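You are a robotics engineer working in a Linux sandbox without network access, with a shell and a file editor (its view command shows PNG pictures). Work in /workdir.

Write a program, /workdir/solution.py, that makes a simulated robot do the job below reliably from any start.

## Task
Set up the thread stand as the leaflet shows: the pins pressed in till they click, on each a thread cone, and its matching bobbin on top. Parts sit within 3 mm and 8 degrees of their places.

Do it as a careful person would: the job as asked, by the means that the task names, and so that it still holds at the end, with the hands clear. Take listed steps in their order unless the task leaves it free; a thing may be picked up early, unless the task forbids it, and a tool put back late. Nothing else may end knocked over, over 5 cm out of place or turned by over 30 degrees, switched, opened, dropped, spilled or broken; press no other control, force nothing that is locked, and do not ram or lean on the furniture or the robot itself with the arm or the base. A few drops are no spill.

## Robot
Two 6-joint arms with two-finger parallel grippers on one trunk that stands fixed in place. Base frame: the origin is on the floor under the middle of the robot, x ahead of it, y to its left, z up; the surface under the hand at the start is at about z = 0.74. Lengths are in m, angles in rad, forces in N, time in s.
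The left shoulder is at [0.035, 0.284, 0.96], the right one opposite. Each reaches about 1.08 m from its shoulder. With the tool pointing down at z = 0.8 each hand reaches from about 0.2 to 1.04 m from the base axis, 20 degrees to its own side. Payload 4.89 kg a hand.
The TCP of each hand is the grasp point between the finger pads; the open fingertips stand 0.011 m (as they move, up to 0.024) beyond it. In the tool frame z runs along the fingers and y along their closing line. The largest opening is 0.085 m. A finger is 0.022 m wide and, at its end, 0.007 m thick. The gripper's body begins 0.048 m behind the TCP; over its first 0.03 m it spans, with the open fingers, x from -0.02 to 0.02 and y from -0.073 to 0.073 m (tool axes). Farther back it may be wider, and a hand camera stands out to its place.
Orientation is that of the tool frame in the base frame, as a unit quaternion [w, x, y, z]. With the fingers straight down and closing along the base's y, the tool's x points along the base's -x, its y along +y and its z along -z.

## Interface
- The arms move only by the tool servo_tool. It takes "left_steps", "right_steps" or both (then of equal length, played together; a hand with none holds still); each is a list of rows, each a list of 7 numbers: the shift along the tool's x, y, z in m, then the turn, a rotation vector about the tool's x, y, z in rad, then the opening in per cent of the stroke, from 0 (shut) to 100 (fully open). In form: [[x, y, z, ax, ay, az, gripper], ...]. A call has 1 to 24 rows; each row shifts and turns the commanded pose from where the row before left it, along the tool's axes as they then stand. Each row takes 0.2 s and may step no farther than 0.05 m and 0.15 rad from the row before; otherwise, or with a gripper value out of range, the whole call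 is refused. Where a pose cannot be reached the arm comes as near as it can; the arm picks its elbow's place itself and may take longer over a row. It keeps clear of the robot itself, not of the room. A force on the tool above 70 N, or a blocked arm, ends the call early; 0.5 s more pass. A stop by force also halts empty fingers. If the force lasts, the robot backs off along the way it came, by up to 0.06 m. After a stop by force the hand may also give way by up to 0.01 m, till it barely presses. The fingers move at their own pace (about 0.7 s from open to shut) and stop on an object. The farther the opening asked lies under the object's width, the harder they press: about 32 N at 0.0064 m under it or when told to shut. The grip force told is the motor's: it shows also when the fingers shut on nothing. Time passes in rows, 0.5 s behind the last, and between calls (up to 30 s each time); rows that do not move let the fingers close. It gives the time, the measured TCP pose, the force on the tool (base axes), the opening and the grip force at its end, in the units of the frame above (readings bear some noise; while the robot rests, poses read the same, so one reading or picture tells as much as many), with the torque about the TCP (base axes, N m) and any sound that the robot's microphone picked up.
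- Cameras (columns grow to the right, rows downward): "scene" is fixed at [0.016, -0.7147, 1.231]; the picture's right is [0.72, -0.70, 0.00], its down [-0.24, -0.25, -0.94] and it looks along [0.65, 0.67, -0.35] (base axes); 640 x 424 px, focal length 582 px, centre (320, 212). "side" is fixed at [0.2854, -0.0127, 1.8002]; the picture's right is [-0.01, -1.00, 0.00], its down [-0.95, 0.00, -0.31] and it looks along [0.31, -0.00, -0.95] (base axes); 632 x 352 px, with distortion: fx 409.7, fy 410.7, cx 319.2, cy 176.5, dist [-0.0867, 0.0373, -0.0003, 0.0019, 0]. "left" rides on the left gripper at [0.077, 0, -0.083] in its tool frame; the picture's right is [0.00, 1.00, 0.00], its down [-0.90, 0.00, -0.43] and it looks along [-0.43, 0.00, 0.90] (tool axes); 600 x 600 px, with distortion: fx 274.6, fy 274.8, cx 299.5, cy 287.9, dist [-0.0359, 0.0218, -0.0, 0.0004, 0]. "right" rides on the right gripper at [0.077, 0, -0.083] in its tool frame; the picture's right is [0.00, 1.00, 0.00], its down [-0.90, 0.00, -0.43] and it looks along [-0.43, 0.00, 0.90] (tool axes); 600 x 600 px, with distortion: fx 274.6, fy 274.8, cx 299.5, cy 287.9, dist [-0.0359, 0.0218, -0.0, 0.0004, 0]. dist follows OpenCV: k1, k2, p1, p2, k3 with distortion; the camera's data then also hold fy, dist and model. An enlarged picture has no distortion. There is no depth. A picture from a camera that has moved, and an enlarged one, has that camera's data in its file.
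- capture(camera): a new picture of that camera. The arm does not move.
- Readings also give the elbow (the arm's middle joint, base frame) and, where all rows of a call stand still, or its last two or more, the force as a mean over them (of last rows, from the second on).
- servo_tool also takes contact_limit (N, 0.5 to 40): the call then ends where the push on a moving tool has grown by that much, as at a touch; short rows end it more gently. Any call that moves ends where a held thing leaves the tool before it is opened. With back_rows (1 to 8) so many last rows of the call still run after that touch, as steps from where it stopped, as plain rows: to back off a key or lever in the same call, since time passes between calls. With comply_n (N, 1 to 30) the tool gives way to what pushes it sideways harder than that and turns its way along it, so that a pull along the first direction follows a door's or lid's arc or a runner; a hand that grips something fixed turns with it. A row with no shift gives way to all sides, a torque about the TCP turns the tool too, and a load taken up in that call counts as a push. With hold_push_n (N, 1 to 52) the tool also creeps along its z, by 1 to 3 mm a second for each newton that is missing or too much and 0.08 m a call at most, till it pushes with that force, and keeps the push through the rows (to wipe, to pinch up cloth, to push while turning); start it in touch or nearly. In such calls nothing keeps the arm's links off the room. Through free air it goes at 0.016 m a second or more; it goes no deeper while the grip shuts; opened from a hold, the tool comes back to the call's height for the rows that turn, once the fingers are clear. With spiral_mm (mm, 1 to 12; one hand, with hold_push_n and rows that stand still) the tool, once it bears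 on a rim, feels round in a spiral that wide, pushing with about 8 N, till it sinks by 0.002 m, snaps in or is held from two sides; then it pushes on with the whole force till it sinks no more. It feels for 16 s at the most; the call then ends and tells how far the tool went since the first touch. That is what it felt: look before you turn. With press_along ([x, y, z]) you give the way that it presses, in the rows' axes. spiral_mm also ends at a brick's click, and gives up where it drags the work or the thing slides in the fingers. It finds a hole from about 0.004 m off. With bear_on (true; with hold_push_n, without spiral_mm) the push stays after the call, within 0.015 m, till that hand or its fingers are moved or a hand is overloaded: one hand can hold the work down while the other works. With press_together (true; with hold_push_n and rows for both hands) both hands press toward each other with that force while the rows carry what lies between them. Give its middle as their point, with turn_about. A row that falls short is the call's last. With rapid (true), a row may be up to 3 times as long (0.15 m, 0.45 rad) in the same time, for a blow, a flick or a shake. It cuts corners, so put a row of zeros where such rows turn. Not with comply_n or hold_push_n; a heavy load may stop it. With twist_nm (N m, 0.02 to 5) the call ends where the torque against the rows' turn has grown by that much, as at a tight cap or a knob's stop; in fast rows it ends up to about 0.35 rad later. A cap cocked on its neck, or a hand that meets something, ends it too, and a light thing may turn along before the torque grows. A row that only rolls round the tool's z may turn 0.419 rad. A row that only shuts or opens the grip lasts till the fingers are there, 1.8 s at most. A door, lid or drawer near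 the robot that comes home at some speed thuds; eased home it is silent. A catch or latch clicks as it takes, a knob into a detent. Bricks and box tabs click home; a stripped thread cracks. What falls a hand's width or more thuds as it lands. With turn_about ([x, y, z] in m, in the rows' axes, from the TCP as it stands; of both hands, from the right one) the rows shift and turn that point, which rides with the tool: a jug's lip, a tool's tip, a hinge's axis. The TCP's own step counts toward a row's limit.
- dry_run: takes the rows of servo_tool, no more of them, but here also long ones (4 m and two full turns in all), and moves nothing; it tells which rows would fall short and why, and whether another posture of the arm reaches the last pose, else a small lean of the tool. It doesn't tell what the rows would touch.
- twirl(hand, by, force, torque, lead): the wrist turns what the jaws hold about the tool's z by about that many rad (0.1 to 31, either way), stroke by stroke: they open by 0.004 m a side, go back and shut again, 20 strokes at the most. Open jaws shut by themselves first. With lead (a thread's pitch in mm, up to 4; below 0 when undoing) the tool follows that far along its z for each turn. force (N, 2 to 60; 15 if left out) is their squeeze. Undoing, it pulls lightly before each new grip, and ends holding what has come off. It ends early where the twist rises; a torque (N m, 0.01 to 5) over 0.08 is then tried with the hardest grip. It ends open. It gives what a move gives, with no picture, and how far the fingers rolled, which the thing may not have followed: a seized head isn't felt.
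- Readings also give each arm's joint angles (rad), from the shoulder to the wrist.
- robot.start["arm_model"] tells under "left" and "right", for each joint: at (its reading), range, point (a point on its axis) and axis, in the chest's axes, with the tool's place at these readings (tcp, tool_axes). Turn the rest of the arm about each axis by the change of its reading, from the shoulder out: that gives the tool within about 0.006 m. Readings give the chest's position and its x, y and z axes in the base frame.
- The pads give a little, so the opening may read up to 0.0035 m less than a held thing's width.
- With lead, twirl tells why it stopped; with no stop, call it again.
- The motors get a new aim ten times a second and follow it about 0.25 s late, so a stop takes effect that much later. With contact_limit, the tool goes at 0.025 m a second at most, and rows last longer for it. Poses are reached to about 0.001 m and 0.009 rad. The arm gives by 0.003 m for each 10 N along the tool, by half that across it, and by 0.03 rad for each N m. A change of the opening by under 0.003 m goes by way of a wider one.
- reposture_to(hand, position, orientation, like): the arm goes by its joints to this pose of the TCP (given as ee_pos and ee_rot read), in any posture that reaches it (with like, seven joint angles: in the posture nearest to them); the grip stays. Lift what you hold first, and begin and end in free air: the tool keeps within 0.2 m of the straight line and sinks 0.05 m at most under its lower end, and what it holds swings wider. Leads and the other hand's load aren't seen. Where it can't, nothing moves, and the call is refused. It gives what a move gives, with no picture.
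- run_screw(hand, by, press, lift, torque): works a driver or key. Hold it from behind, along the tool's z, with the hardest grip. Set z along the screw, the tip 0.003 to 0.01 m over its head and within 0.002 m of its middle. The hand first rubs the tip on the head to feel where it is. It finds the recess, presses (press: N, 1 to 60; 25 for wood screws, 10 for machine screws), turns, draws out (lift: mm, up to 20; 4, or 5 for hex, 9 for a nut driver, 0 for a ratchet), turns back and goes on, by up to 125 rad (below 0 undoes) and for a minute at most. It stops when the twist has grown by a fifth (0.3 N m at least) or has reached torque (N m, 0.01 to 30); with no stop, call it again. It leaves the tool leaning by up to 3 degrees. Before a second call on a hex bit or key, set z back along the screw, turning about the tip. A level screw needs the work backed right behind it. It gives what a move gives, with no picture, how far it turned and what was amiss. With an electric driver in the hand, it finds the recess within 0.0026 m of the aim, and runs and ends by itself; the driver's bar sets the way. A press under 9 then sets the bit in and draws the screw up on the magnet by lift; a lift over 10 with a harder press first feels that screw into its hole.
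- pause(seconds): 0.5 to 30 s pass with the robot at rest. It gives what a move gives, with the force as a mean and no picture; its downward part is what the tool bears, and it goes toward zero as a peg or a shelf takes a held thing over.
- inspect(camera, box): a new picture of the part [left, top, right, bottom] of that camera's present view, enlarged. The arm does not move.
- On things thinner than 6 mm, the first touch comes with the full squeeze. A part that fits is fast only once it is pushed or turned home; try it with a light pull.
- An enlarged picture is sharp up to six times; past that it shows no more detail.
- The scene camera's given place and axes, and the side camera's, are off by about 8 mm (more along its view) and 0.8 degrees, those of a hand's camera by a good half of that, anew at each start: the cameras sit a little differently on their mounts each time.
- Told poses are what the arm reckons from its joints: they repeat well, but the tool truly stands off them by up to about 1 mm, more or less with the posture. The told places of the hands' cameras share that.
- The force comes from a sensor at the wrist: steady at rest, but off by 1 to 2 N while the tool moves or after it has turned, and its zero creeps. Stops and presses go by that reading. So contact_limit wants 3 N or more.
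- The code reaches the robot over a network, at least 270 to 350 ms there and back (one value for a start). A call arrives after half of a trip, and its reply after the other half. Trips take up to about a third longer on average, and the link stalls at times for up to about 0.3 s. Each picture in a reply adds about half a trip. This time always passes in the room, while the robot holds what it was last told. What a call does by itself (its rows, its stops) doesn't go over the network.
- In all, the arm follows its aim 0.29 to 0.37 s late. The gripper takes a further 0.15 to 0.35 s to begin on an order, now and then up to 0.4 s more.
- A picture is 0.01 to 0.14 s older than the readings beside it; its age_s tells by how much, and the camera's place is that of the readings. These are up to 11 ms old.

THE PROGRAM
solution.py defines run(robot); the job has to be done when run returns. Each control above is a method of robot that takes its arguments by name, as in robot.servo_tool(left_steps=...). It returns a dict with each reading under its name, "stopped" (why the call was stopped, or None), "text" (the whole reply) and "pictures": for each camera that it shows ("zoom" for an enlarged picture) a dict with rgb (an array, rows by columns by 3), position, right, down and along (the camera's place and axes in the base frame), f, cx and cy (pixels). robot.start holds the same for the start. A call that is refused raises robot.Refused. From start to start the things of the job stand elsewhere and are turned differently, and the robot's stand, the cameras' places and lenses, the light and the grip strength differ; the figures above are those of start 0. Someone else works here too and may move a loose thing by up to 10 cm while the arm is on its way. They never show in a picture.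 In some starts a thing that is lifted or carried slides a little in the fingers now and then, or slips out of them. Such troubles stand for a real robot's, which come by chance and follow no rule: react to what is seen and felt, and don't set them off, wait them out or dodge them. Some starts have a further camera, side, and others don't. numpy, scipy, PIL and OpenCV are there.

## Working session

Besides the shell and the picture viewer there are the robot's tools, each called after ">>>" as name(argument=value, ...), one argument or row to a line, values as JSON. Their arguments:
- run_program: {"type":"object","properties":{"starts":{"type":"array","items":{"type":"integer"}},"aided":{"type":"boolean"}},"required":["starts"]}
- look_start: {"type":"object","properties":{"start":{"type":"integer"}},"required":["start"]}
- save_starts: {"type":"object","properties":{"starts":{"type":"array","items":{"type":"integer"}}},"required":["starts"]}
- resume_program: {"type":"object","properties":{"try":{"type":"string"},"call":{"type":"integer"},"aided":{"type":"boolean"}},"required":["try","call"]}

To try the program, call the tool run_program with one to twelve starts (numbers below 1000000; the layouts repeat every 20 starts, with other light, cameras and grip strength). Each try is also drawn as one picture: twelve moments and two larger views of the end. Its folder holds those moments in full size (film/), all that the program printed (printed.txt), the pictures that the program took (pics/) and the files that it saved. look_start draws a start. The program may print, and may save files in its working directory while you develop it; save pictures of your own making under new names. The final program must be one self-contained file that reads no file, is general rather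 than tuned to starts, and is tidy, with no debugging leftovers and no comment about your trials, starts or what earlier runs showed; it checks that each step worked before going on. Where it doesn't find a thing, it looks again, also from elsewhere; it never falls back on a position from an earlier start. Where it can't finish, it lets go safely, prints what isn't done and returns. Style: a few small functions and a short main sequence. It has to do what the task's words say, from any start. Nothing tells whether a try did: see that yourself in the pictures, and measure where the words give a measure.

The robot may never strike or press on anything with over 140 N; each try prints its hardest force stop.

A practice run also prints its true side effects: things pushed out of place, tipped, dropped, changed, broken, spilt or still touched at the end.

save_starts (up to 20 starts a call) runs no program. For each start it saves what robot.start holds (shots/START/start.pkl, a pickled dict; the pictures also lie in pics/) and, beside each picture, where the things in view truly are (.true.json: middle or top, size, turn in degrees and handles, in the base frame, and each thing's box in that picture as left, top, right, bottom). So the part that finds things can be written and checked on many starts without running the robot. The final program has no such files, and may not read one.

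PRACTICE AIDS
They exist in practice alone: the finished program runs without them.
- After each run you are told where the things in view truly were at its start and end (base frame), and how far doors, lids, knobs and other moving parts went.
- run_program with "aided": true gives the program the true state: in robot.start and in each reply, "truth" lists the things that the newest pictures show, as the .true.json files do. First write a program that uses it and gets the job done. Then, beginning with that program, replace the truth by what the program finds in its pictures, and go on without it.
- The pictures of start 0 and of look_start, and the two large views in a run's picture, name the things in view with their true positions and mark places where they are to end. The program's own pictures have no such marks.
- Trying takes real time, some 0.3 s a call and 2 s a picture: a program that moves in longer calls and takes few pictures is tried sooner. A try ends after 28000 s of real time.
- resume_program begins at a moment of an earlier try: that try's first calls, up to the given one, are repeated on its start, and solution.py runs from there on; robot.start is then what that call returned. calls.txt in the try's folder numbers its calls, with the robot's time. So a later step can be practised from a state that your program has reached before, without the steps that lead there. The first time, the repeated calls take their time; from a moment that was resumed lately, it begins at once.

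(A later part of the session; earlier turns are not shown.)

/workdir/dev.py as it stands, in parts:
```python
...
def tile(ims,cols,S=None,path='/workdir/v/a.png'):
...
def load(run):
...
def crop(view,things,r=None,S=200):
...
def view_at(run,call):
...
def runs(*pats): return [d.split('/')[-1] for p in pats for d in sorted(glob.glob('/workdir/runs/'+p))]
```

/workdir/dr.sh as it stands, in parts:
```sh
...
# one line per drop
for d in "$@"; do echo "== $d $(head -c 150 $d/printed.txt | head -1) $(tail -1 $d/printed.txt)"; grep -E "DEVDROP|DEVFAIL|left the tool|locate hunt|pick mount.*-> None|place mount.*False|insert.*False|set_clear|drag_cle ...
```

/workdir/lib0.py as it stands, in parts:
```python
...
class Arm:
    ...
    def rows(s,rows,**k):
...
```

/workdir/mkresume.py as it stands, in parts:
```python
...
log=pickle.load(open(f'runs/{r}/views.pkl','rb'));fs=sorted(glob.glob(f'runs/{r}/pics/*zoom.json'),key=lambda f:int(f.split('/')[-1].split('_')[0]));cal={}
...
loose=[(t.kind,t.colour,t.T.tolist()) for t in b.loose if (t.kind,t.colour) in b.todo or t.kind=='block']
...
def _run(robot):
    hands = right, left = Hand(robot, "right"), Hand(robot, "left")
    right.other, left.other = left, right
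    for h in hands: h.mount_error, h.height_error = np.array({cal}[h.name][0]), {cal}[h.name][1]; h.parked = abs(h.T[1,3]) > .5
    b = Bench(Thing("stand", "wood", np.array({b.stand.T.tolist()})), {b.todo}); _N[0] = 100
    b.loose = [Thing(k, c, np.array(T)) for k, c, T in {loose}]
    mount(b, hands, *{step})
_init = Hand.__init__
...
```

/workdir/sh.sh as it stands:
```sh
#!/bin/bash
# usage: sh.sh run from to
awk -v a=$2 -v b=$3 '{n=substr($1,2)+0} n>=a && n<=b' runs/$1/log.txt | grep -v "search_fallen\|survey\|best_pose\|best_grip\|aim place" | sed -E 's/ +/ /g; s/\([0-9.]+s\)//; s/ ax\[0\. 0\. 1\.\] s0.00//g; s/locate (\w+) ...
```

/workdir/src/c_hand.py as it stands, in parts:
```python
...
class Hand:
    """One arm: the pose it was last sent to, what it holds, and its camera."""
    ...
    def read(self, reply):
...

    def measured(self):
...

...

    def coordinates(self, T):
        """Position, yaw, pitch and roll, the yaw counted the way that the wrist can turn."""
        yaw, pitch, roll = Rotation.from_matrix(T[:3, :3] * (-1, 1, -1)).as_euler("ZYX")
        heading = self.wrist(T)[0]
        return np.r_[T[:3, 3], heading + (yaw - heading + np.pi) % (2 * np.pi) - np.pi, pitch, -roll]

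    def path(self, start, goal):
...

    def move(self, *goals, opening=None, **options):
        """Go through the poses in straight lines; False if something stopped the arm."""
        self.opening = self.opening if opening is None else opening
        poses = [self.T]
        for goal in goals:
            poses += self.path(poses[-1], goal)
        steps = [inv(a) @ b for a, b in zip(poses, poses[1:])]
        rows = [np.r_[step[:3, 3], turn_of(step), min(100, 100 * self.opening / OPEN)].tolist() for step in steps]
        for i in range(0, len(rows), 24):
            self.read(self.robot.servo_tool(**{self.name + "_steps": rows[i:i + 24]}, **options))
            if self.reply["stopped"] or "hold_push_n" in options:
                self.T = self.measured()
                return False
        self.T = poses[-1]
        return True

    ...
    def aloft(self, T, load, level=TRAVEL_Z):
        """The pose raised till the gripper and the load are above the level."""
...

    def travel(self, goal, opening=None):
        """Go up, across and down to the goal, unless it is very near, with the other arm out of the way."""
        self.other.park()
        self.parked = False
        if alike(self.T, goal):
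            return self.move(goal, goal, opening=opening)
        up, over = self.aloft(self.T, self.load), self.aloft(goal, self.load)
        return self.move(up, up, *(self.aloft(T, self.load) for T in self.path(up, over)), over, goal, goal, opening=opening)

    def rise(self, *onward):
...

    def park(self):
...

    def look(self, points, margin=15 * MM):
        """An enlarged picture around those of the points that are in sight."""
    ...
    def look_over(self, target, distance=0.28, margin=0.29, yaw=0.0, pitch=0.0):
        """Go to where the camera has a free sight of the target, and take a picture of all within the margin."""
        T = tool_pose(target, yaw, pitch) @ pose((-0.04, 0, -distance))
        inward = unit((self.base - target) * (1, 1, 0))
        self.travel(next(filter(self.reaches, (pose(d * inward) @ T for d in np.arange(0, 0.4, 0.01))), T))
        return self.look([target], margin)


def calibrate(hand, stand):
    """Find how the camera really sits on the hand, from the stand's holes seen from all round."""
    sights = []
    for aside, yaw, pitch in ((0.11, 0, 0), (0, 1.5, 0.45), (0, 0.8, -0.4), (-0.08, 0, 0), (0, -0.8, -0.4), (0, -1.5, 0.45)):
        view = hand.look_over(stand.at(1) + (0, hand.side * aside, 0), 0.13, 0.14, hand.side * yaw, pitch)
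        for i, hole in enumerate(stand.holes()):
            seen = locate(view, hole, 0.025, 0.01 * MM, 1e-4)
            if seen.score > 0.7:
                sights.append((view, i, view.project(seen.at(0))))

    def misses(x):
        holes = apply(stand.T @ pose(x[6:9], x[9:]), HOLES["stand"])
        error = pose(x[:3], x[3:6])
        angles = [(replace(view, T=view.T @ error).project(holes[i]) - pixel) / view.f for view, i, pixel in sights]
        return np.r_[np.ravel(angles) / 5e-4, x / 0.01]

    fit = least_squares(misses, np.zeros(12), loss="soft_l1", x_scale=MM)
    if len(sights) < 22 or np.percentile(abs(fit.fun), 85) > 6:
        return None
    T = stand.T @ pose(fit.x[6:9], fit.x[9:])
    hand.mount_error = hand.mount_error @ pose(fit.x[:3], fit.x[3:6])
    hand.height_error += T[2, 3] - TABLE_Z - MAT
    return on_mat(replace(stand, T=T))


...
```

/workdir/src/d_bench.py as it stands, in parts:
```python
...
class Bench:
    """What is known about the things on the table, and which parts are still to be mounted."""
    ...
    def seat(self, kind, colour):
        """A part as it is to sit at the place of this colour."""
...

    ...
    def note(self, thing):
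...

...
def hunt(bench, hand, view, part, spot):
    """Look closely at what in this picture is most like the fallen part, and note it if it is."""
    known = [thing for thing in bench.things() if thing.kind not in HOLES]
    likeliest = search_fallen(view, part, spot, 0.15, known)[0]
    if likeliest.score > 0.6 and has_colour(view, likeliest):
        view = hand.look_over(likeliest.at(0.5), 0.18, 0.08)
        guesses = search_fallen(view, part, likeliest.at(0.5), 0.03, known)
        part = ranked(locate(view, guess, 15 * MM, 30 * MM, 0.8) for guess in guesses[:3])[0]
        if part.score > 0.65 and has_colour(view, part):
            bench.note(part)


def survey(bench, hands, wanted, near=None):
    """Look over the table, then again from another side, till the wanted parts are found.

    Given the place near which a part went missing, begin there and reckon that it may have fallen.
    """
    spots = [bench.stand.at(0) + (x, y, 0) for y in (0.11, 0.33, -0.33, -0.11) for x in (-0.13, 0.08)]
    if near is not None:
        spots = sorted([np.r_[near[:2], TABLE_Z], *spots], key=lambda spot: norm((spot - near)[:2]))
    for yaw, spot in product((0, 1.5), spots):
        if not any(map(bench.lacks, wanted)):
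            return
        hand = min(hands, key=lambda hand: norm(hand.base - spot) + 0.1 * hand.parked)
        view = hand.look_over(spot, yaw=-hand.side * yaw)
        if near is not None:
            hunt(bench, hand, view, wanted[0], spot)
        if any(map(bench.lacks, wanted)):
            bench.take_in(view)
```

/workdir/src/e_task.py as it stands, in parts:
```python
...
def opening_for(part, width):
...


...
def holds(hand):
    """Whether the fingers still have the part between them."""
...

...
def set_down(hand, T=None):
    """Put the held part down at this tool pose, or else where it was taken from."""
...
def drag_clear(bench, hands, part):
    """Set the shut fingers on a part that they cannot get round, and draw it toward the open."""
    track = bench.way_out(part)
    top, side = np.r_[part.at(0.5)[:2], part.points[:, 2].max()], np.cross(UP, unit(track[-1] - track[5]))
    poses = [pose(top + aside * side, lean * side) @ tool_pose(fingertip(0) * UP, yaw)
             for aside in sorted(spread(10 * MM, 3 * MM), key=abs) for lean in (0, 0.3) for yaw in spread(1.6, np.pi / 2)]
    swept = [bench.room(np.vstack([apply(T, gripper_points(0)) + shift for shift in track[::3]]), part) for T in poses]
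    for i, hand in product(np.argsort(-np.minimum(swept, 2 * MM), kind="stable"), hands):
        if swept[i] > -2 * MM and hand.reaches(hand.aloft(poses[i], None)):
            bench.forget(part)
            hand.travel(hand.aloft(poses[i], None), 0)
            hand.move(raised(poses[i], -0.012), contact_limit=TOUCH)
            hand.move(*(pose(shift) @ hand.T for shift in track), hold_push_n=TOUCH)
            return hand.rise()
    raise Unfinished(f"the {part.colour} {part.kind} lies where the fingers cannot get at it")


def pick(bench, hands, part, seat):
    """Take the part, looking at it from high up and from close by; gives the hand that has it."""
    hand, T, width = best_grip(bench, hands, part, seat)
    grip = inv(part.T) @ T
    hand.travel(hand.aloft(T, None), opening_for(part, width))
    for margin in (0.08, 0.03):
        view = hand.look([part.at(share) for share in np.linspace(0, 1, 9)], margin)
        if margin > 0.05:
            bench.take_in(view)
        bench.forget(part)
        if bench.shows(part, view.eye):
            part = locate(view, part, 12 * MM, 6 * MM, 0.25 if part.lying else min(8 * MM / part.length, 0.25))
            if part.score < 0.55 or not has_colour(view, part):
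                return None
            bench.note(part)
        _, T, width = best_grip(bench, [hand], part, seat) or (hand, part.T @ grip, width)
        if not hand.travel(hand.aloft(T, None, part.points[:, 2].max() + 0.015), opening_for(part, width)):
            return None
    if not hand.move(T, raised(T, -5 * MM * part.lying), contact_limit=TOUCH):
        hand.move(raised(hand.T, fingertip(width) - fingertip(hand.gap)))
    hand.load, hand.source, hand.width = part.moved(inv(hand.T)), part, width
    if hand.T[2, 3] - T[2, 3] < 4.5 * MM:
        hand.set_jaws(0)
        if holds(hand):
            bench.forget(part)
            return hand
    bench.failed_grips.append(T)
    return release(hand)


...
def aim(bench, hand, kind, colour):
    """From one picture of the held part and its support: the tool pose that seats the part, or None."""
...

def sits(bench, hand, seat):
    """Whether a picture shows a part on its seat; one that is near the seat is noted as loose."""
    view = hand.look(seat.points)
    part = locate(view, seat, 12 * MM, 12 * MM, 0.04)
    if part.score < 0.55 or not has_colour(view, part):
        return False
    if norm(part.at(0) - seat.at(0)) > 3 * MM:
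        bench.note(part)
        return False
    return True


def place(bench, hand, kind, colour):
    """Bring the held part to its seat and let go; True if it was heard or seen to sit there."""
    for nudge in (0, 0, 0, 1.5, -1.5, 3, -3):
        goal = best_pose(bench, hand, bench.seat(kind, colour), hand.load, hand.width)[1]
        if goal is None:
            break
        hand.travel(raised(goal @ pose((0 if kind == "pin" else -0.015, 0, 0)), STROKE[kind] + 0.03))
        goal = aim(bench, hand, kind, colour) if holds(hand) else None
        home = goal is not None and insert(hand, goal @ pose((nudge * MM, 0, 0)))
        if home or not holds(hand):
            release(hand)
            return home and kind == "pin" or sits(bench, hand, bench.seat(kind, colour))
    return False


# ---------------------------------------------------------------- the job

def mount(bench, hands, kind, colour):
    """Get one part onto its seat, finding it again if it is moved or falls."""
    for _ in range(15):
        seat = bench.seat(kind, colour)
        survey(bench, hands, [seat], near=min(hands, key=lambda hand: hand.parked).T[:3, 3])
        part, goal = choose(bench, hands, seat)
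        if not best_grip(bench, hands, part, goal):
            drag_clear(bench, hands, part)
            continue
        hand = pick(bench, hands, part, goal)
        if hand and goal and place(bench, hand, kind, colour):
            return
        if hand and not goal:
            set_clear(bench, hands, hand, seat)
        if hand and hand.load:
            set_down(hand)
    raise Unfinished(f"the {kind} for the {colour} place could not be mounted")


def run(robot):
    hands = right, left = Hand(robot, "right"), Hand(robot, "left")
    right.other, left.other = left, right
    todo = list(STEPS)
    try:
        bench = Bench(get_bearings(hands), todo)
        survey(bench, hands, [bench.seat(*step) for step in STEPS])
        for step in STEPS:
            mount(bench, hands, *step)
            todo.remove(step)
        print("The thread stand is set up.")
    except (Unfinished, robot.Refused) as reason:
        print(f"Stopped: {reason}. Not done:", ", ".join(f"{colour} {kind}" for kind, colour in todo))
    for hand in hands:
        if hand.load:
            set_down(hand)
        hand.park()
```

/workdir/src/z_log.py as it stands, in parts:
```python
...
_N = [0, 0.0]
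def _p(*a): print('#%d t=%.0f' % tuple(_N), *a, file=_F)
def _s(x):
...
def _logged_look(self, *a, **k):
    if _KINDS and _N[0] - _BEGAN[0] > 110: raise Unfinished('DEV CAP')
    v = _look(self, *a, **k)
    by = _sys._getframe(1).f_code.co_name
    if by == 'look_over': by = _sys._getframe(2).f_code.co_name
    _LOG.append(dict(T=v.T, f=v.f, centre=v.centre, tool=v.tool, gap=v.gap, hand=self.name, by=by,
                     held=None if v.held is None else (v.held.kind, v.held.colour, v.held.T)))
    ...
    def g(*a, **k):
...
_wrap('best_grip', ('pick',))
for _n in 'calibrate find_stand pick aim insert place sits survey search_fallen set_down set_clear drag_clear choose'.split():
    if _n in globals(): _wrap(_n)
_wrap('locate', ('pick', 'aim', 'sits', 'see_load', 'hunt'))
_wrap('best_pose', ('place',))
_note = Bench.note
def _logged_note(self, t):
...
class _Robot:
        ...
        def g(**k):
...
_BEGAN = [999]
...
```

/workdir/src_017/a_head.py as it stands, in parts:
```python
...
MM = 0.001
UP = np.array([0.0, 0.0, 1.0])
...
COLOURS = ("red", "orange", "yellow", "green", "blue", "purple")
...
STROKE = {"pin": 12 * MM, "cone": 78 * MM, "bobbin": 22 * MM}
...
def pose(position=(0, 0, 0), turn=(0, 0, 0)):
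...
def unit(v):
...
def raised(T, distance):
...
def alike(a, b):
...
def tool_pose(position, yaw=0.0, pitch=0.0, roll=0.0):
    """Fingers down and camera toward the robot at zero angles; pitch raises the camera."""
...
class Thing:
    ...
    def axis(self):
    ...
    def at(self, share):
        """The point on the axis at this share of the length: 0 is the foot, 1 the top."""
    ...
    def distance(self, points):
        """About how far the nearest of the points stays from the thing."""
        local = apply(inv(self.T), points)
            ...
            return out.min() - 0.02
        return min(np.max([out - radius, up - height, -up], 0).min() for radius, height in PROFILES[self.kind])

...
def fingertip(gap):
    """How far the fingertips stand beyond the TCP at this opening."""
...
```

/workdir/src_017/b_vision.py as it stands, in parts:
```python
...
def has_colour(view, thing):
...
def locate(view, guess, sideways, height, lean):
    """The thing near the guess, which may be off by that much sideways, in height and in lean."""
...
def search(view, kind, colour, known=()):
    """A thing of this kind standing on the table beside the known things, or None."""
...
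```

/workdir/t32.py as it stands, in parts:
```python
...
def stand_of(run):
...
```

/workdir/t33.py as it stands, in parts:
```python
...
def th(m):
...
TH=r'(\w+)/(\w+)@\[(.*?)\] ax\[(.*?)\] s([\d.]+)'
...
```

```bash
cd /workdir && cat > t42.py <<'E'
from t35 import *
r='024_start10';b=Bench(stand_of(r),[])
for l in open(f'runs/{r}/log.txt'):
    m=re.match(r'#(\d+) \S+ +view (\d+) (\w+) (\w+)',l)
    if m and 225<int(m[1])<346:
        v=view_at(r,int(m[1]));s=b.seat('cone','orange');f=locate(v,s,4*MM,6*MM,.05)
        if f.score>.5: print(m[1],m[3],m[4],(f.at(0)*1000).round(1),f.axis.round(3)*100,round(f.score,2))
E
python t42.py; sed -n '255,282p' runs/024_start10/calls.txt | cut -c1-260; ./sh.sh 024_start10 253 284 300 | grep "pick -> b"; awk '{n=substr($1,2)+0} n>=253 && n<=284' runs/024_start10/log.txt | grep best_grip | sed 's/best_grip.*->//'
```

```text
242 right survey [771.4  20.1 796.1] [  0.3   0.  100. ] 0.93
244 right hunt [771.6  20.4 796. ] [  0.4  -0.  100. ] 0.73
251 left survey [771.3  19.5 796.9] [  0.7  -0.6 100. ] 0.96
308 right sits [771.5  20.5 797.9] [  0.9  -0.2 100. ] 0.92
310 right survey [771.4  20.6 797. ] [  1.2  -0.  100. ] 0.96
315 left survey [771.2  19.1 796.8] [  0.5  -0.4 100. ] 0.93
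317 left hunt [770.9  19.6 797.9] [  0.7  -0.2 100. ] 0.94
319 left pick [771.   19.5 797.9] [  0.8  -0.2 100. ] 0.95
326 left aim [771.1  19.7 797.8] [  0.8  -0.3 100. ] 0.96
332 left sits [771.   19.7 797.9] [  0.3  -0.6 100. ] 0.71
255 619.8 s servo_tool
256 620.1 s inspect
257 626.8 s servo_tool
258 628.0 s servo_tool
259 631.6 s servo_tool
260 632.0 s inspect
261 634.6 s servo_tool
262 637.8 s servo_tool
263 639.2 s servo_tool
264 640.5 s servo_tool
265 642.1 s servo_tool
266 643.9 s servo_tool
267 645.6 s servo_tool
268 649.5 s servo_tool
269 650.8 s servo_tool
270 651.2 s inspect
271 653.6 s servo_tool
272 655.6 s servo_tool
273 655.9 s inspect
274 659.0 s servo_tool
275 660.1 s servo_tool
276 662.4 s servo_tool
277 664.1 s servo_tool
278 666.0 s servo_tool
279 667.4 s servo_tool
280 673.4 s servo_tool
281 673.7 s inspect
282 678.4 s servo_tool
#256 pick -> bobbin/red@[857.2 27.3 740.6] ax[-0.189 0.055 0.98 ] s0.60 
#260 pick -> bobbin/red@[857.1 27.5 742.9] ax[-0.012 0.004 1. ] s0.91 
#270 pick -> bobbin/red@[858.1 28.2 742.4] ax[-0.1 -0.036 0.994] s0.90 
#273 pick -> bobbin/red@[857. 27.5 742.9] ax[-0.008 0.002 1. ] s0.91 
#281 pick -> bobbin/red@[857. 27.7 743. ] ax[-0.003 0. 1. ] s0.89 
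#283 pick -> bobbin/red@[857. 27.3 743.1] ax[-0.003 -0. 1. ] s0.89 
#253 t=601  (left T[858.9  29.1 766. ][3.134 0.004 0.116] 0.025) (0.4s)
#256 t=620  (left T[852.3  28.8 766. ][ 2.628  0.193 -0.045] 0.025) (0.2s)
#260 t=632  (left T[852.6  29.9 768.4][ 2.635  0.262 -0.002] 0.025) (0.4s)
#267 t=646  (left T[852.7  25.1 768.5][-2.598  0.258  0.01 ] 0.025) (0.7s)
#270 t=651  (left T[855.5  27.3 768.1][ 2.634  0.07  -0.08 ] 0.025) (0.4s)
#273 t=656  (left T[852.7  25.1 768.5][-2.598  0.256  0.006] 0.025) (0.4s)
#279 t=667  (left T[858.   32.2 768.6][-1.816 -0.25   0.009] 0.025) (0.7s)
#281 t=673  (left T[858.1  32.3 768.6][ 1.327  0.25  -0.003] 0.025) (0.5s)
#283 t=678  (left T[858.1  31.9 768.7][ 1.327  0.249 -0.003] 0.025) (0.5s)
```

```bash
cd /workdir && cat > t43.py <<'E'
import re,glob
for d in sorted(glob.glob('runs/0[12]*')):
    try: L=open(d+'/log.txt').read().split('\n');C={int(l.split()[0]):float(l.split()[1]) for l in open(d+'/calls.txt') if l[0].isdigit()}
    except Exception: continue
    out=[]
    for l in L:
        m=re.match(r'#(\d+) t=\d+ +servo (\w) (\d+) +(\[.*?\])',l)
        if m and 'stopped' not in l and int(m[1])-1 in C and int(m[1]) in C and d[5:8] not in ('020','021','022','023'):
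            dt=C[int(m[1])]-C[int(m[1])-1]
            if dt<int(m[3])*.2+.5: out.append('#%s %s%s %.1fs %s'%(m[1],m[2],m[3],dt,re.sub(' +',' ',m[4])))
    if out: print(d,*out[:5])
E
python t43.py; ls runs/024_start10; cat runs/024_start10/pics/*256*json runs/024_start10/pics/260*json 2>/dev/null | head -c 600
```

```text
runs/012_start18 #190 r23 2.3s [724.4 -92. 938.7] #194 r19 3.4s [ 728.1 -102. 944.7] #225 r23 2.3s [723.5 -91. 936.7] #229 r20 3.1s [724.1 -96.4 939.5] #233 r18 3.1s [724.1 -97. 942. ]
runs/013_start10 #555 l24 4.6s [ 680.6 -27.4 1062.2] #556 l5 1.2s [ 684.4 -32.7 1051.9] #560 l20 3.8s [321.6 310.7 917.1] #733 l24 4.6s [ 666.5 -37.7 1060.1] #734 l5 1.2s [ 669.8 -42.6 1051.1]
runs/024_start10 #258 l24 1.2s [854.2 30.3 924.5] #261 l24 2.6s [868.7 31.1 902.2] #268 l24 3.9s [887.1 31.2 886.7] #269 l10 1.3s [885.8 32.5 885.8] #271 l24 2.4s [883. 33.2 905.7]
calls.txt
film
film.png
log.txt
pics
printed.txt
solution.py
views.pkl
```

```bash
cd /workdir && cat > solution.py <<'E'
def run(robot):
    print(robot.start["text"])
    r = robot.dry_run(left_steps=[[0,0,0,0,0,-0.11,45]]*24); print(r["text"][:900])
    r = robot.servo_tool(left_steps=[[0,0,0,0,0,-0.11,45]]*24); print({k:v for k,v in r.items() if k!='pictures' and 'right' not in k})
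E
python - <<'E'
import pickle,numpy as np
m=pickle.load(open('/workdir/shots/0/start.pkl','rb'))['arm_model']
for h in m: print(h,m[h]['range'],m[h]['at'])
E
```

```text
left [[-2.96706, 2.96706], [-1.65806, 1.95477], [0.0, 0.0], [0.03491, 2.86234], [-1.15192, 4.76475], [-2.96706, 2.96706], [-3.05433, 3.05433]] [0.18483, 0.02862, 0.0, 1.72107, 1.74987, 1.57027, 0.1857]
right [[-2.96706, 2.96706], [-1.65806, 1.95477], [0.0, 0.0], [0.03491, 2.86234], [-1.15192, 4.76475], [-2.96706, 2.96706], [-3.05433, 3.05433]] [-0.03072, 0.20333, 0.0, 1.6085, 1.8113, 1.56975, -0.03107]
```

>>> resume_program(
  try="024_start10",
  call=257,
)

```text
start 10: the program ran to its end; ended at 633 s after 2 calls; force stops 0; side effects: none; picture: runs/025_start10/film.png
truly, at the start (base frame, m): red thread cone middle [0.569, 0.332, 0.771], turned -137.0 degrees; large red bobbin middle [0.856, -0.314, 0.749], turned -65.0 degrees; orange thread cone middle [0.675, 0.21, 0.771], turned 14.0 degrees; large orange bobbin middle [0.886, -0.035, 0.749], turned 165.0 degrees; yellow thread cone middle [0.574, 0.189, 0.771], turned 87.0 degrees; large yellow bobbin middle [0.585, -0.152, 0.749], turned 169.0 degrees; green thread cone middle [0.75, 0.338, 0.771], turned -29.0 degrees; large green bobbin middle [0.714, -0.207, 0.749], turned 8.0 degrees; blue thread cone middle [0.833, 0.35, 0.771], turned 108.0 degrees; large blue bobbin middle [0.546, 0.05, 0.749], turned -103.0 degrees; purple thread cone middle [0.849, 0.129, 0.771], turned 2.0 degrees; large purple bobbin middle [0.67, -0.156, 0.749], turned -43.0 degrees; spool pin middle [0.788, -0.167, 0.798], turned -90.0 degrees; spool pin middle [0.788, -0.215, 0.798], turned -90.0 degrees; spool pin middle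 [0.788, -0.263, 0.798], turned -90.0 degrees; spool pin middle [0.836, -0.167, 0.798], turned -90.0 degrees
truly, at the end (base frame, m): red thread cone middle [0.771, 0.094, 0.824], turned -167.0 degrees; large red bobbin middle [0.857, 0.029, 0.749], turned -93.0 degrees; orange thread cone middle [0.771, 0.02, 0.826], turned -1.0 degrees; large orange bobbin middle [0.886, -0.035, 0.749], turned 165.0 degrees; yellow thread cone middle [0.772, -0.053, 0.824], turned 73.0 degrees; large yellow bobbin middle [0.585, -0.152, 0.749], turned 169.0 degrees; green thread cone middle [0.704, 0.096, 0.802], turned -57.0 degrees; large green bobbin middle [0.714, -0.207, 0.749], turned 8.0 degrees; blue thread cone middle [0.703, 0.021, 0.802], turned 83.0 degrees; large blue bobbin middle [0.546, 0.05, 0.749], turned -103.0 degrees; purple thread cone middle [0.704, -0.053, 0.802], turned -12.0 degrees; large purple bobbin middle [0.67, -0.156, 0.749], turned -43.0 degrees; spool pin middle [0.771, 0.095, 0.825], turned -44.0 degrees; spool pin middle [0.772, -0.053, 0.824], turned -90.0 degrees; spool pin middle [0.703, 0.02, 0.802], turned -89.0 degrees; spool pin middle [0.772, 0.021, 0.827], turned -87.0 degrees
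time_s: 626.8
left_ee_pos: [0.8551, 0.0301, 0.9245]
left_ee_rot: [-0.025, 0.368, 0.929, 0.039]
left_force: [1.3, 2.5, -1.3]
left_torque: [-0.37, 0.19, 0.03]
left_finger_gap: 0.0388
left_grip_force: 0.0
left_joint angles: [0.326, 1.281, 0.0, 0.059, 1.297, 1.651, -0.426]
left_elbow: [0.444, 0.2829, 1.0811]
right_ee_pos: [0.4191, -0.5197, 1.0412]
right_ee_rot: [-0.001, 0.0, 1.0, -0.001]
right_force: [-2.9, 1.1, -1.6]
right_torque: [-0.22, -0.48, -0.03]
right_finger_gap: 0.0388
right_grip_force: 0.1
right_joint angles: [-0.637, -0.325, 0.0, 2.101, 1.775, 1.573, -0.637]
right_elbow: [-0.0449, -0.3332, 1.363]
left joints allow a turn about the tool's z of: [2.618, -3.491]
chest position: [0.0001, 0.0, 0.9599]
chest axes: [[1.0, 0.0, 0.0], [0.0, 1.0, 0.0], [0.0, 0.0, 1.0]]
every row is in reach
{'stopped': None, 'text': "time_s: 633.0\nleft_ee_pos: [0.855, 0.0299, 0.9248]\nleft_ee_rot: [-0.03, 0.809, -0.586, -0.033]\nleft_force: [-2.9, -5.2, 0.6]\nleft_torque: [0.8, -0.4, -0.08]\nleft_finger_gap: 0.0388\nleft_grip_force: 0.0\nleft_joint angles: [0.325, 1.274, 0.0, 0.075, 1.306, 1.648, 2.215]\nleft_elbow: [0.443, 0.283, 1.0841]\nright_ee_pos: [0.4191, -0.5198, 1.0411]\nright_ee_rot: [-0.001, 0.0, 1.0, -0.001]\nright_force: [-2.9, 1.0, -1.6]\nright_torque: [-0.23, -0.48, -0.04]\nright_finger_gap: 0.0388\nright_grip_force: 0.1\nright_joint angles: [-0.637, -0.325, 0.0, 2.101, 1.775, 1.573, -0.637]\nright_elbow: [-0.0449, -0.3332, 1.363]\nleft joints allow a turn about the tool's z of: [5.236, -0.698]\nchest position: [0.0001, 0.0, 0.9599]\nchest axes: [[1.0, 0.0, 0.0], [0.0, 1.0, 0.0], [0.0, 0.0, 1.0]]", 'time_s': 633.0, 'left_ee_pos': [0.855, 0.0299, 0.9248], 'left_ee_rot': [-0.03, 0.809, -0.586, -0.033], 'left_force': [-2.9, -5.2, 0.6], 'left_torque': [0.8, -0.4, -0.08], 'left_finger_gap':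 0.0388, 'left_grip_force': 0.0, 'left_joint angles': [0.325, 1.274, 0.0, 0.075, 1.306, 1.648, 2.215], 'left_elbow': [0.443, 0.283, 1.0841], "left joints allow a turn about the tool's z of": [5.236, -0.698], 'chest position': [0.0001, 0.0, 0.9599], 'chest axes': [[1.0, 0.0, 0.0], [0.0, 1.0, 0.0], [0.0, 0.0, 1.0]]}
```

```bash
cd /workdir && cat > t44.py <<'E'
from t33 import *
ims=[]
for r in runs('024*','017_start15','016*'):
    last=None
    for l in open(f'runs/{r}/log.txt'):
        if 'locate hunt' in l: last=int(l.split()[0][1:])
        if '  note bobbin' in l and int(l.split()[0][1:])==last:
            p=th(re.search(TH,l))
            if p.lying: continue
            v=view_at(r,last);g=replace(p,T=pose(p.at(.5)-p.length/2*UP));f=locate(v,g,15*MM,4*MM,.02)
            print(r,last,p.colour,(p.at(0)*1000).round(),'tilt %.2f s %.2f'%(np.arccos(abs(p.axis[2])),p.score),'flat %.2f'%f.score,((f.at(0)-p.at(0))*1000).round(1));ims+=[crop(v,[p],S=160),crop(v,[f],S=160)]
tile(ims[:32],8)
E
python t44.py | head -48; for d in runs/0[12]*; do [ -f $d/log.txt ] && grep "locate sits" $d/log.txt | sed -E 's/.*#/#/; s/ t=.*->//; s/@\[ */ /; s/\] ax.* s/ /; s/\(.*//' | awk -v d=$d '$6>0.6 {z=$5; e=99; split("796 774 852 830",a," "); for(i in a) if ((z-a[i])^2<e^2) e=z-a[i]; if (e^2>1) print d,$1,$2,e,$6}'; done | head -40
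```

```text
runs/013_start15 #58 pin/white 3.5 0.95
runs/017_start29 #167 pin/white -16.1 0.70
runs/024_start10 #332 bobbin/orange 2.2 0.90Traceback (most recent call last):
  File "/workdir/t44.py", line 12, in <module>
    tile(ims[:32],8)
    ~~~~^^^^^^^^^^^^
  File "/workdir/dev.py", line 17, in tile
    cv2.imwrite(path,np.vstack([np.hstack(ims[i:i+cols]) for i in range(0,len(ims),cols)]))
                     ~~~~~~~~~^^^^^^^^^^^^^^^^^^^^^^^^^^^^^^^^^^^^^^^^^^^^^^^^^^^^^^^^^^^^
    return _nx.concatenate(arrs, 0, dtype=dtype, casting=casting)
           ~~~~~~~~~~~~~~~^^^^^^^^^^^^^^^^^^^^^^^^^^^^^^^^^^^^^^^
ValueError: need at least one array to concatenate
```

View /workdir/v/a.png

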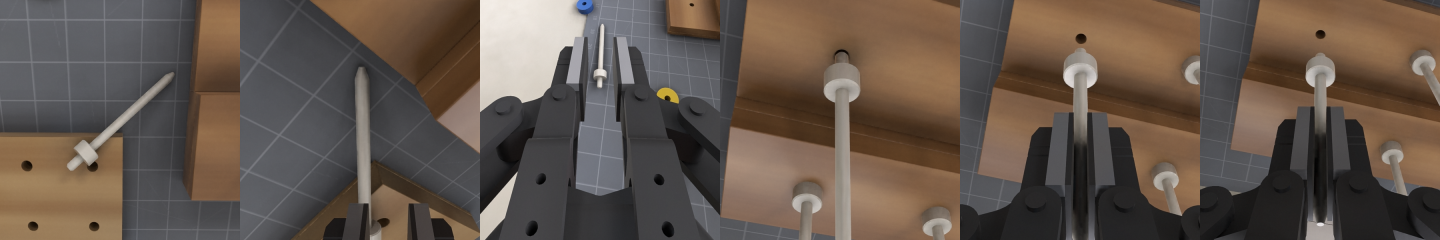

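```bash
cd /workdir && sed -i "s/if 'locate hunt' in l:/if ' hunt T' in l:/" t44.py && python t44.py | head -44
```

```text
024_start10 244 red [844.   6. 740.] tilt 0.28 s 0.89 flat 0.81 [-3.1 -1.6  0.4]
024_start10 253 red [861.  26. 740.] tilt 0.28 s 0.90 flat 0.85 [-3.2  1.3  0.5]
024_start10 317 orange [821.  25. 743.] tilt 0.21 s 0.82 flat 0.58 [-2.3  0.6 -0.1]
024_start10 349 yellow [ 602. -152.  742.] tilt 0.16 s 0.94 flat 0.89 [-1.8  0.5  0.1]
024_start10 383 green [718. 175. 743.] tilt 0.09 s 0.91 flat 0.88 [-1.1  0.   0.1]
024_start10 415 blue [551.  49. 743.] tilt 0.19 s 0.91 flat 0.90 [-2.2  0.2 -0. ]
024_start10 447 purple [710. -88. 765.] tilt 0.09 s 0.90 flat 0.87 [-1.1 -0.   0.1]
024_start10 494 purple [ 675. -150.  743.] tilt 0.16 s 0.91 flat 0.85 [-1.8  0.4  0. ]
024_start14 246 red [ 621. -320.  743.] tilt 0.07 s 0.92 flat 0.84 [-0.8 -0.  -0.1]
024_start14 278 orange [ 510. -194.  744.] tilt 0.08 s 0.92 flat 0.87 [-0.9  0.3 -0. ]
024_start14 311 yellow [ 670. -242.  765.] tilt 0.18 s 0.92 flat 0.88 [-2.   0.   0.1]
024_start14 319 yellow [ 637. -248.  765.] tilt 0.08 s 0.91 flat 0.82 [-0.9  0.3  0.1]
024_start14 351 green [ 698. -165.  787.] tilt 0.07 s 0.91 flat 0.79 [-0.7 -0.  -0. ]
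024_start14 383 blue [ 797. -147.  742.] tilt 0.07 s 0.91 flat 0.78 [-0.7  0.  -0. ]
024_start14 415 purple [ 545. -147.  743.] tilt 0.07 s 0.92 flat 0.86 [-0.8 -0.   0.1]
024_start19 245 red [658. 108. 765.] tilt 0.19 s 0.89 flat 0.82 [-2.1  0.4 -0.1]
024_start19 279 orange [ 741. -281.  744.] tilt 0.13 s 0.92 flat 0.85 [-1.3  0.7 -0.1]
024_start19 321 yellow [ 852. -109.  743.] tilt 0.14 s 0.89 flat 0.89 [-1.6  0.1 -0. ]
024_start19 356 green [769.  95. 743.] tilt 0.17 s 0.75 flat 0.61 [-1.7  0.6 -0.1]
024_start19 364 green [770.  96. 743.] tilt 0.16 s 0.75 flat 0.61 [-1.8 -0.3 -0.1]
024_start19 374 green [770.  95. 743.] tilt 0.18 s 0.73 flat 0.61 [-2.   0.2 -0.2]
024_start19 417 blue [668.  40. 765.] tilt 0.08 s 0.91 flat 0.81 [-0.8 -0.  -0. ]
024_start19 425 blue [641.  34. 765.] tilt 0.08 s 0.90 flat 0.83 [-0.8  0.1  0. ]
024_start19 457 purple [ 525. -253.  742.] tilt 0.08 s 0.90 flat 0.84 [-1.  -0.   0.1]
024_start2 252 red [ 735. -106.  743.] tilt 0.18 s 0.92 flat 0.84 [-1.9  0.2 -0.2]
024_start2 286 orange [810.   2. 743.] tilt 0.00 s 0.91 flat 0.91 [-0.  0. -0.]
024_start2 318 yellow [ 575. -396.  743.] tilt 0.18 s 0.91 flat 0.89 [-2.1 -0.1  0.1]
024_start2 350 green [ 541. -240.  743.] tilt 0.08 s 0.91 flat 0.87 [-0.9 -0.1  0. ]
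024_start2 426 purple [ 547. -147.  743.] tilt 0.09 s 0.91 flat 0.87 [-1.  -0.3  0.1]
024_start5 345 yellow [ 459. -128.  743.] tilt 0.16 s 0.94 flat 0.87 [-1.6 -0.7 -0. ]
024_start5 377 green [557. 191. 743.] tilt 0.10 s 0.91 flat 0.91 [-1.1 -0.   0.2]
024_start5 409 blue [587.  41. 765.] tilt 0.16 s 0.92 flat 0.88 [-1.7 -0.7  0. ]
024_start5 441 purple [ 534. -123.  743.] tilt 0.16 s 0.92 flat 0.90 [-1.7  0.4 -0. ]
024_start8 244 red [ 583. -300.  743.] tilt 0.07 s 0.92 flat 0.83 [-0.7 -0.2 -0.1]
024_start8 276 orange [ 502. -324.  743.] tilt 0.07 s 0.93 flat 0.83 [-0.7 -0.3  0. ]
024_start8 343 green [650.  71. 787.] tilt 0.07 s 0.90 flat 0.87 [-0.7  0.   0.1]
024_start8 376 blue [817. -45. 743.] tilt 0.21 s 0.88 flat 0.65 [ 2.5  0.1 -0.3]
024_start8 408 purple [526. -35. 743.] tilt 0.07 s 0.91 flat 0.82 [-0.7  0.  -0. ]
017_start15 313 blue [ 575. -182.  742.] tilt 0.17 s 0.93 flat 0.88 [-1.7 -0.6  0.1]
016_start1 505 orange [507.  -0. 742.] tilt 0.16 s 0.94 flat 0.90 [-1.8 -0.6  0.1]
016_start1 537 yellow [ 702. -180.  761.] tilt 0.17 s 0.94 flat 0.90 [-1.8  0.6  0.2]
016_start1 569 green [ 569. -127.  743.] tilt 0.16 s 0.92 flat 0.88 [-1.7 -0.5  0. ]
016_start1 601 blue [ 479. -298.  743.] tilt 0.16 s 0.93 flat 0.90 [-1.8 -0.5  0. ]
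016_start1 644 blue [ 479. -298.  743.] tilt 0.16 s 0.93 flat 0.90 [-1.7 -0.5  0.1]
```

View /workdir/v/a.png

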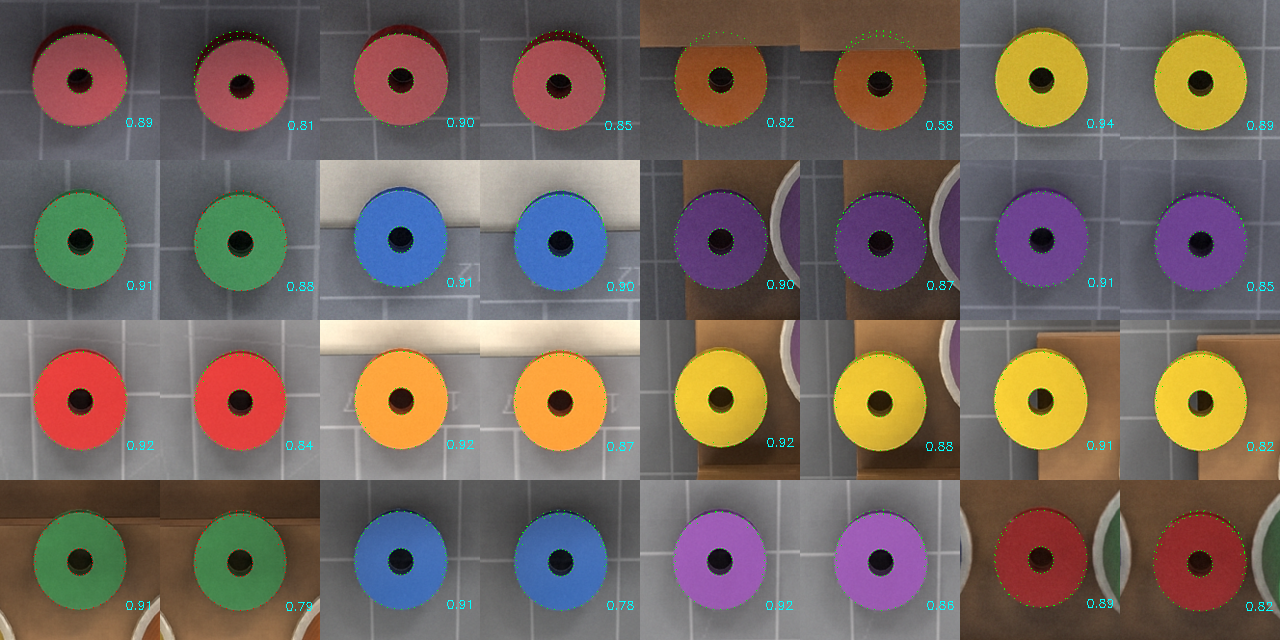

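```bash
cd /workdir && python - <<'E'
def sub(f,*pairs):
    s=open('src/'+f).read()
    for a,b in zip(pairs[::2],pairs[1::2]):
        assert s.count(a)==1,(f,a,s.count(a));s=s.replace(a,b)
    open('src/'+f,'w').write(s)
sub('a_head.py','''"""About how far the nearest of the points stays from the thing."""''','''"""About how far the nearest of the points stays from the thing; a shaft counts as too thick to pass between them."""''',
'''np.max([out - radius, up - height, -up], 0)''','''np.max([out - max(radius, 7 * MM), up - height, -up], 0)''')
sub('c_hand.py','''    def coordinates(self, T):''','''    def drawn_in(self, T):
        """The pose, moved toward the shoulder till the arm reaches it."""
        inward = unit((self.base - T[:3, 3]) * (1, 1, 0))
        return next(filter(self.reaches, (pose(d * inward) @ T for d in np.arange(0, 0.4, 0.01))), T)

    def coordinates(self, T):''',
'''False if something stopped the arm.''','''False if something stopped the arm or it fell short.''',
'''        for i in range(0, len(rows), 24):
            self.read(self.robot.servo_tool(**{self.name + "_steps": rows[i:i + 24]}, **options))
            if self.reply["stopped"] or "hold_push_n" in options:
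                self.T = self.measured()
                return False
        self.T = poses[-1]
''','''        for i in range(0, len(rows), 24):
            self.read(self.robot.servo_tool(**{self.name + "_steps": rows[i:i + 24]}, **options))
            self.T = poses[min(i + 24, len(rows))]
            if self.reply["stopped"] or "hold_push_n" in options or not alike(self.T, self.measured()):
                self.T = self.measured()
                return False
''',
'''        return self.move(up, up, *(self.aloft(T, self.load) for T in self.path(up, over)), over, goal, goal, opening=opening)
''','''        across = [self.drawn_in(self.aloft(T, self.load)) for T in self.path(up, over)]
        return self.move(up, up, *across, over, goal, goal, opening=opening)
''',
'''        T = tool_pose(target, yaw, pitch) @ pose((-0.04, 0, -distance))
        inward = unit((self.base - target) * (1, 1, 0))
        self.travel(next(filter(self.reaches, (pose(d * inward) @ T for d in np.arange(0, 0.4, 0.01))), T))
''','''        self.travel(self.drawn_in(tool_pose(target, yaw, pitch) @ pose((-0.04, 0, -distance))))
''',
'''def calibrate(hand, stand):''','''def handiest(hands, spot):
    return min(hands, key=lambda hand: norm(hand.base - spot) + 0.1 * hand.parked)


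def calibrate(hand, stand):''')
sub('d_bench.py','''min(hands, key=lambda hand: norm(hand.base - spot) + 0.1 * hand.parked)''','handiest(hands, spot)',
'''        if part.score > 0.65 and has_colour(view, part):
''','''        if part.kind == "bobbin" and part.axis[2] > 0.95:  # a disc's slight lean does not show from above
            part = replace(part, T=pose(part.at(1) - part.length * UP))
        if part.score > 0.65 and has_colour(view, part):
''')
sub('e_task.py','swept[i] > -2 * MM','swept[i] > 0','np.minimum(swept, 2 * MM)','np.minimum(swept, 4 * MM)',
'''opening_for(part, width)):
            return None
''','''opening_for(part, width)):
            return bench.failed_grips.append(T)
''',
'''def sits(bench, hand, seat):
    """Whether a picture shows a part on its seat; one that is near the seat is noted as loose."""
    view = hand.look(seat.points)
    part = locate(view, seat, 12 * MM, 12 * MM, 0.04)
    if part.score < 0.55 or not has_colour(view, part):
        return False
    if norm(part.at(0) - seat.at(0)) > 3 * MM:
        bench.note(part)
        return False
    return True
''','''def see_seat(hand, seat):
    """The part that a picture shows on or near the seat, or None."""
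    view = hand.look(seat.points)
    part = locate(view, seat, 12 * MM, 12 * MM, 0.04)
    return part if part.score > 0.55 and has_colour(view, part) else None


def sits(bench, hand, seat):
    """Whether a part is on its seat; one that is only near it is noted as loose."""
    part = see_seat(hand, seat)
    if part and norm(part.at(0) - seat.at(0)) > 3 * MM:
        bench.note(part)
        return False
    return part is not None
''',
'''        hand.travel(raised(goal @ pose((0 if kind == "pin" else -0.015, 0, 0)), STROKE[kind] + 0.03))
        goal = aim(bench, hand, kind, colour) if holds(hand) else None
''','''        arrived = hand.travel(raised(goal @ pose((0 if kind == "pin" else -0.015, 0, 0)), STROKE[kind] + 0.03))
        goal = aim(bench, hand, kind, colour) if arrived and holds(hand) else None
''',
'''# ---------------------------------------------------------------- the job
''','''def stays_home(bench, hands, colour):
    """Whether a finished stack is still right down; if its pin has come up, press it home again by the bobbin."""
    seat = bench.seat("bobbin", colour)
    hand = handiest(hands, seat.at(1))
    hand.travel(hand.aloft(tool_pose(seat.at(1)), None), 12 * MM)
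    for _ in range(3):
        bobbin = see_seat(hand, seat)
        if not bobbin or bobbin.at(0)[2] - seat.at(0)[2] < 1.3 * MM:
            return bobbin is not None
        touch = tool_pose(bobbin.at(1) + fingertip(hand.gap) * UP)
        hand.move(raised(touch, 0.02), raised(touch, 0.02))
        hand.move(raised(touch, -9 * MM), raised(touch, -9 * MM), contact_limit=30)
        hand.rise()
    return False


# ---------------------------------------------------------------- the job
''',
'''        print("The thread stand is set up.")
    except (Unfinished, robot.Refused) as reason:
        print(f"Stopped: {reason}. Not done:", ", ".join(f"{colour} {kind}" for kind, colour in todo))
''','''        todo += [("stack", colour) for colour in COLOURS if not stays_home(bench, hands, colour)]
    except (Unfinished, robot.Refused) as reason:
        print(f"Stopped: {reason}.")
''',
'''            set_down(hand)
        hand.park()''','''            set_down(hand)
        hand.park()
    print("Not done: " + ", ".join(f"{colour} {kind}" for kind, colour in todo) if todo else "The thread stand is set up.")''')
sub('z_log.py',"'aim', 'sits', 'see_load'","'aim', 'see_seat', 'see_load'","drag_clear choose'","drag_clear stays_home choose'",
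"_note = Bench.note","""_move = Hand.move
def _logged_move(self, *g, **k):
    r = _move(self, *g, **k)
    if not r and not self.reply['stopped'] and 'hold_push_n' not in k: _p('FELLSHORT', self.name, _s(self.T), 'goal', _s(g[-1]), self.reply[self.name + '_joint angles'])
    return r
Hand.move = _logged_move
_note = Bench.note""","if _KINDS and _N[0] - _BEGAN[0] > 110:","if _KINDS and _N[0] - _BEGAN[0] > 110 and _sys._getframe(1).f_code.co_name != 'see_seat':")
E
sed -i 's/DEVDROP|DEVFAIL|/DEVDROP|DEVFAIL|FELLSHORT|stays_home.*False|/' dr.sh
python - <<'E'
import re,glob,numpy as np
D=[]
for f in glob.glob('/workdir/runs/0[12]*/log.txt'):
    for m in re.finditer(r'servo (\w) (\d+) +\[(.*?)\]',open(f).read()):
        p=np.array(m[3].split(),float);d=np.linalg.norm(p-(420,520*(1 if m[1]=='l' else -1),1040))
        if d<25 and m[2]!='24': D.append(d)
print(len(D),np.percentile(D,[50,90,99,100]))
E
python t40.py; sed -i 's/^    mount(b, hands, \*{step})/    {"mount(b, hands, *%s)" % (step,) if len(sys.argv) < 6 else "b.todo = []; print([stays_home(b, hands, c) for c in COLOURS])"}/' mkresume.py; python mkresume.py 024_start10 510 bobbin purple final; tail -10 solution.py | head -2
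```

```text
520 [1.90131488 3.49585151 5.06140001 6.46606526]
13 ('bobbin', 'red') [617.25  49.65 770.58] [-0.15 -0.06  0.99] False
    right [610.01  52.25 789.19  -1.57   0.02  -0.3 ] {'contact_limit': 4}
    right [581.11  59.23 789.19  -1.57   0.02  -0.3 ] {'hold_push_n': 4}
[636.4  20.2 743. ]
2.2536909580230713
12 ('bobbin', 'red') [ 671.98 -103.73  778.58] [ 0.28 -0.96 -0.02] False
    right [ 672.98 -109.64  803.4    -1.57    0.     -0.  ] {'contact_limit': 4}
    right [ 642.39 -123.37  803.4    -1.57    0.     -0.  ] {'hold_push_n': 4}
[687.7 -78.4 743. ]
1.84979248046875
4 ('bobbin', 'blue') [730.97  13.28 786.09] [-0.91 -0.    0.41] False
the blue bobbin lies where the fingers cannot get at it
[736.2  20.  743. ]
2.123039484024048
1 ('cone', 'blue') [605.4  -17.41 781.9 ] [ 0.07 -0.99 -0.09] True
    right [605.4  -17.41 817.36  -1.57   0.    -0.  ] {'contact_limit': 4}
    right [570.09 -20.86 817.36  -1.57   0.    -0.  ] {'hold_push_n': 4}
[637.3  19.8 743. ]
1.9999175071716309
12 ('bobbin', 'yellow') [ 867.41 -184.42  749.16] [ 0.17 -0.    0.98] True
    right [ 867.41 -184.42  769.04    0.      0.     -0.  ] {'contact_limit': 4}
    right [ 831.41 -184.42  769.04    0.      0.     -0.  ] {'hold_push_n': 4}
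[687.7 -78.4 743. ]
1.2171099185943604
    b = Bench(Thing("stand", "wood", np.array([[1.0, 0.0, 0.0, 0.7386000000000004], [0.0, 1.0, 0.0, 0.0214], [0.0, 0.0, 1.0, 0.743], [0.0, 0.0, 0.0, 1.0]])), [('bobbin', 'purple')]); _N[0] = 100
    b.loose = [Thing(k, c, np.array(T)) for k, c, T in [('block', 'wood', [[1.0, 0.0, 0.0, 0.812], [0.0, 1.0, -0.0, -0.2154], [-0.0, 0.0, 1.0, 0.743], [0.0, 0.0, 0.0, 1.0]]), ('bobbin', 'purple', [[0.9871245584883842, 0.002655559811770773, -0.1599314041431476, 0.6747000000000001], [0.002655559811770773, 0.9994522907888223, 0.03298585210452419, -0.1501], [0.1599314041431476, -0.03298585210452419, 0.9865768492772065, 0.7427], [0.0, 0.0, 0.0, 1.0]])]]
```

>>> resume_program(
  try="024_start10",
  call=510,
)

```text
start 10: the program ran to its end; ended at 1289 s after 20 calls; force stops 0; side effects: none; picture: runs/026_start10/film.png
truly, at the start (base frame, m): red thread cone middle [0.569, 0.332, 0.771], turned -137.0 degrees; large red bobbin middle [0.856, -0.314, 0.749], turned -65.0 degrees; orange thread cone middle [0.675, 0.21, 0.771], turned 14.0 degrees; large orange bobbin middle [0.886, -0.035, 0.749], turned 165.0 degrees; yellow thread cone middle [0.574, 0.189, 0.771], turned 87.0 degrees; large yellow bobbin middle [0.585, -0.152, 0.749], turned 169.0 degrees; green thread cone middle [0.75, 0.338, 0.771], turned -29.0 degrees; large green bobbin middle [0.714, -0.207, 0.749], turned 8.0 degrees; blue thread cone middle [0.833, 0.35, 0.771], turned 108.0 degrees; large blue bobbin middle [0.546, 0.05, 0.749], turned -103.0 degrees; purple thread cone middle [0.849, 0.129, 0.771], turned 2.0 degrees; large purple bobbin middle [0.67, -0.156, 0.749], turned -43.0 degrees; spool pin middle [0.788, -0.167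, 0.798], turned -90.0 degrees; spool pin middle [0.788, -0.215, 0.798], turned -90.0 degrees; spool pin middle [0.788, -0.263, 0.798], turned -90.0 degrees; spool pin middle [0.836, -0.167, 0.798], turned -90.0 degrees
truly, at the end (base frame, m): red thread cone middle [0.771, 0.094, 0.824], turned -167.0 degrees; large red bobbin middle [0.772, 0.094, 0.858], turned -95.0 degrees; orange thread cone middle [0.771, 0.021, 0.824], turned -1.0 degrees; large orange bobbin middle [0.771, 0.02, 0.858], turned 150.0 degrees; yellow thread cone middle [0.772, -0.053, 0.824], turned 73.0 degrees; large yellow bobbin middle [0.772, -0.053, 0.858], turned 157.0 degrees; green thread cone middle [0.703, 0.095, 0.802], turned -57.0 degrees; large green bobbin middle [0.703, 0.095, 0.836], turned 6.0 degrees; blue thread cone middle [0.703, 0.021, 0.802], turned 83.0 degrees; large blue bobbin middle [0.704, 0.02, 0.836], turned -36.0 degrees; purple thread cone middle [0.704, -0.053, 0.802], turned -11.0 degrees; large purple bobbin middle [0.704, -0.053, 0.836], turned -141.0 degrees; spool pin middle [0.771, 0.095, 0.825], turned -44.0 degrees; spool pin middle [0.772, -0.053, 0.824], turned -90.0 degrees; spool pin middle [0.703, 0.095, 0.802], turned -89.0 degrees; spool pin middle [0.704, -0.053, 0.802], turned -88.0 degrees
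[True, True, True, True, True, True]
t [116, 1288.1] cpu 2
```

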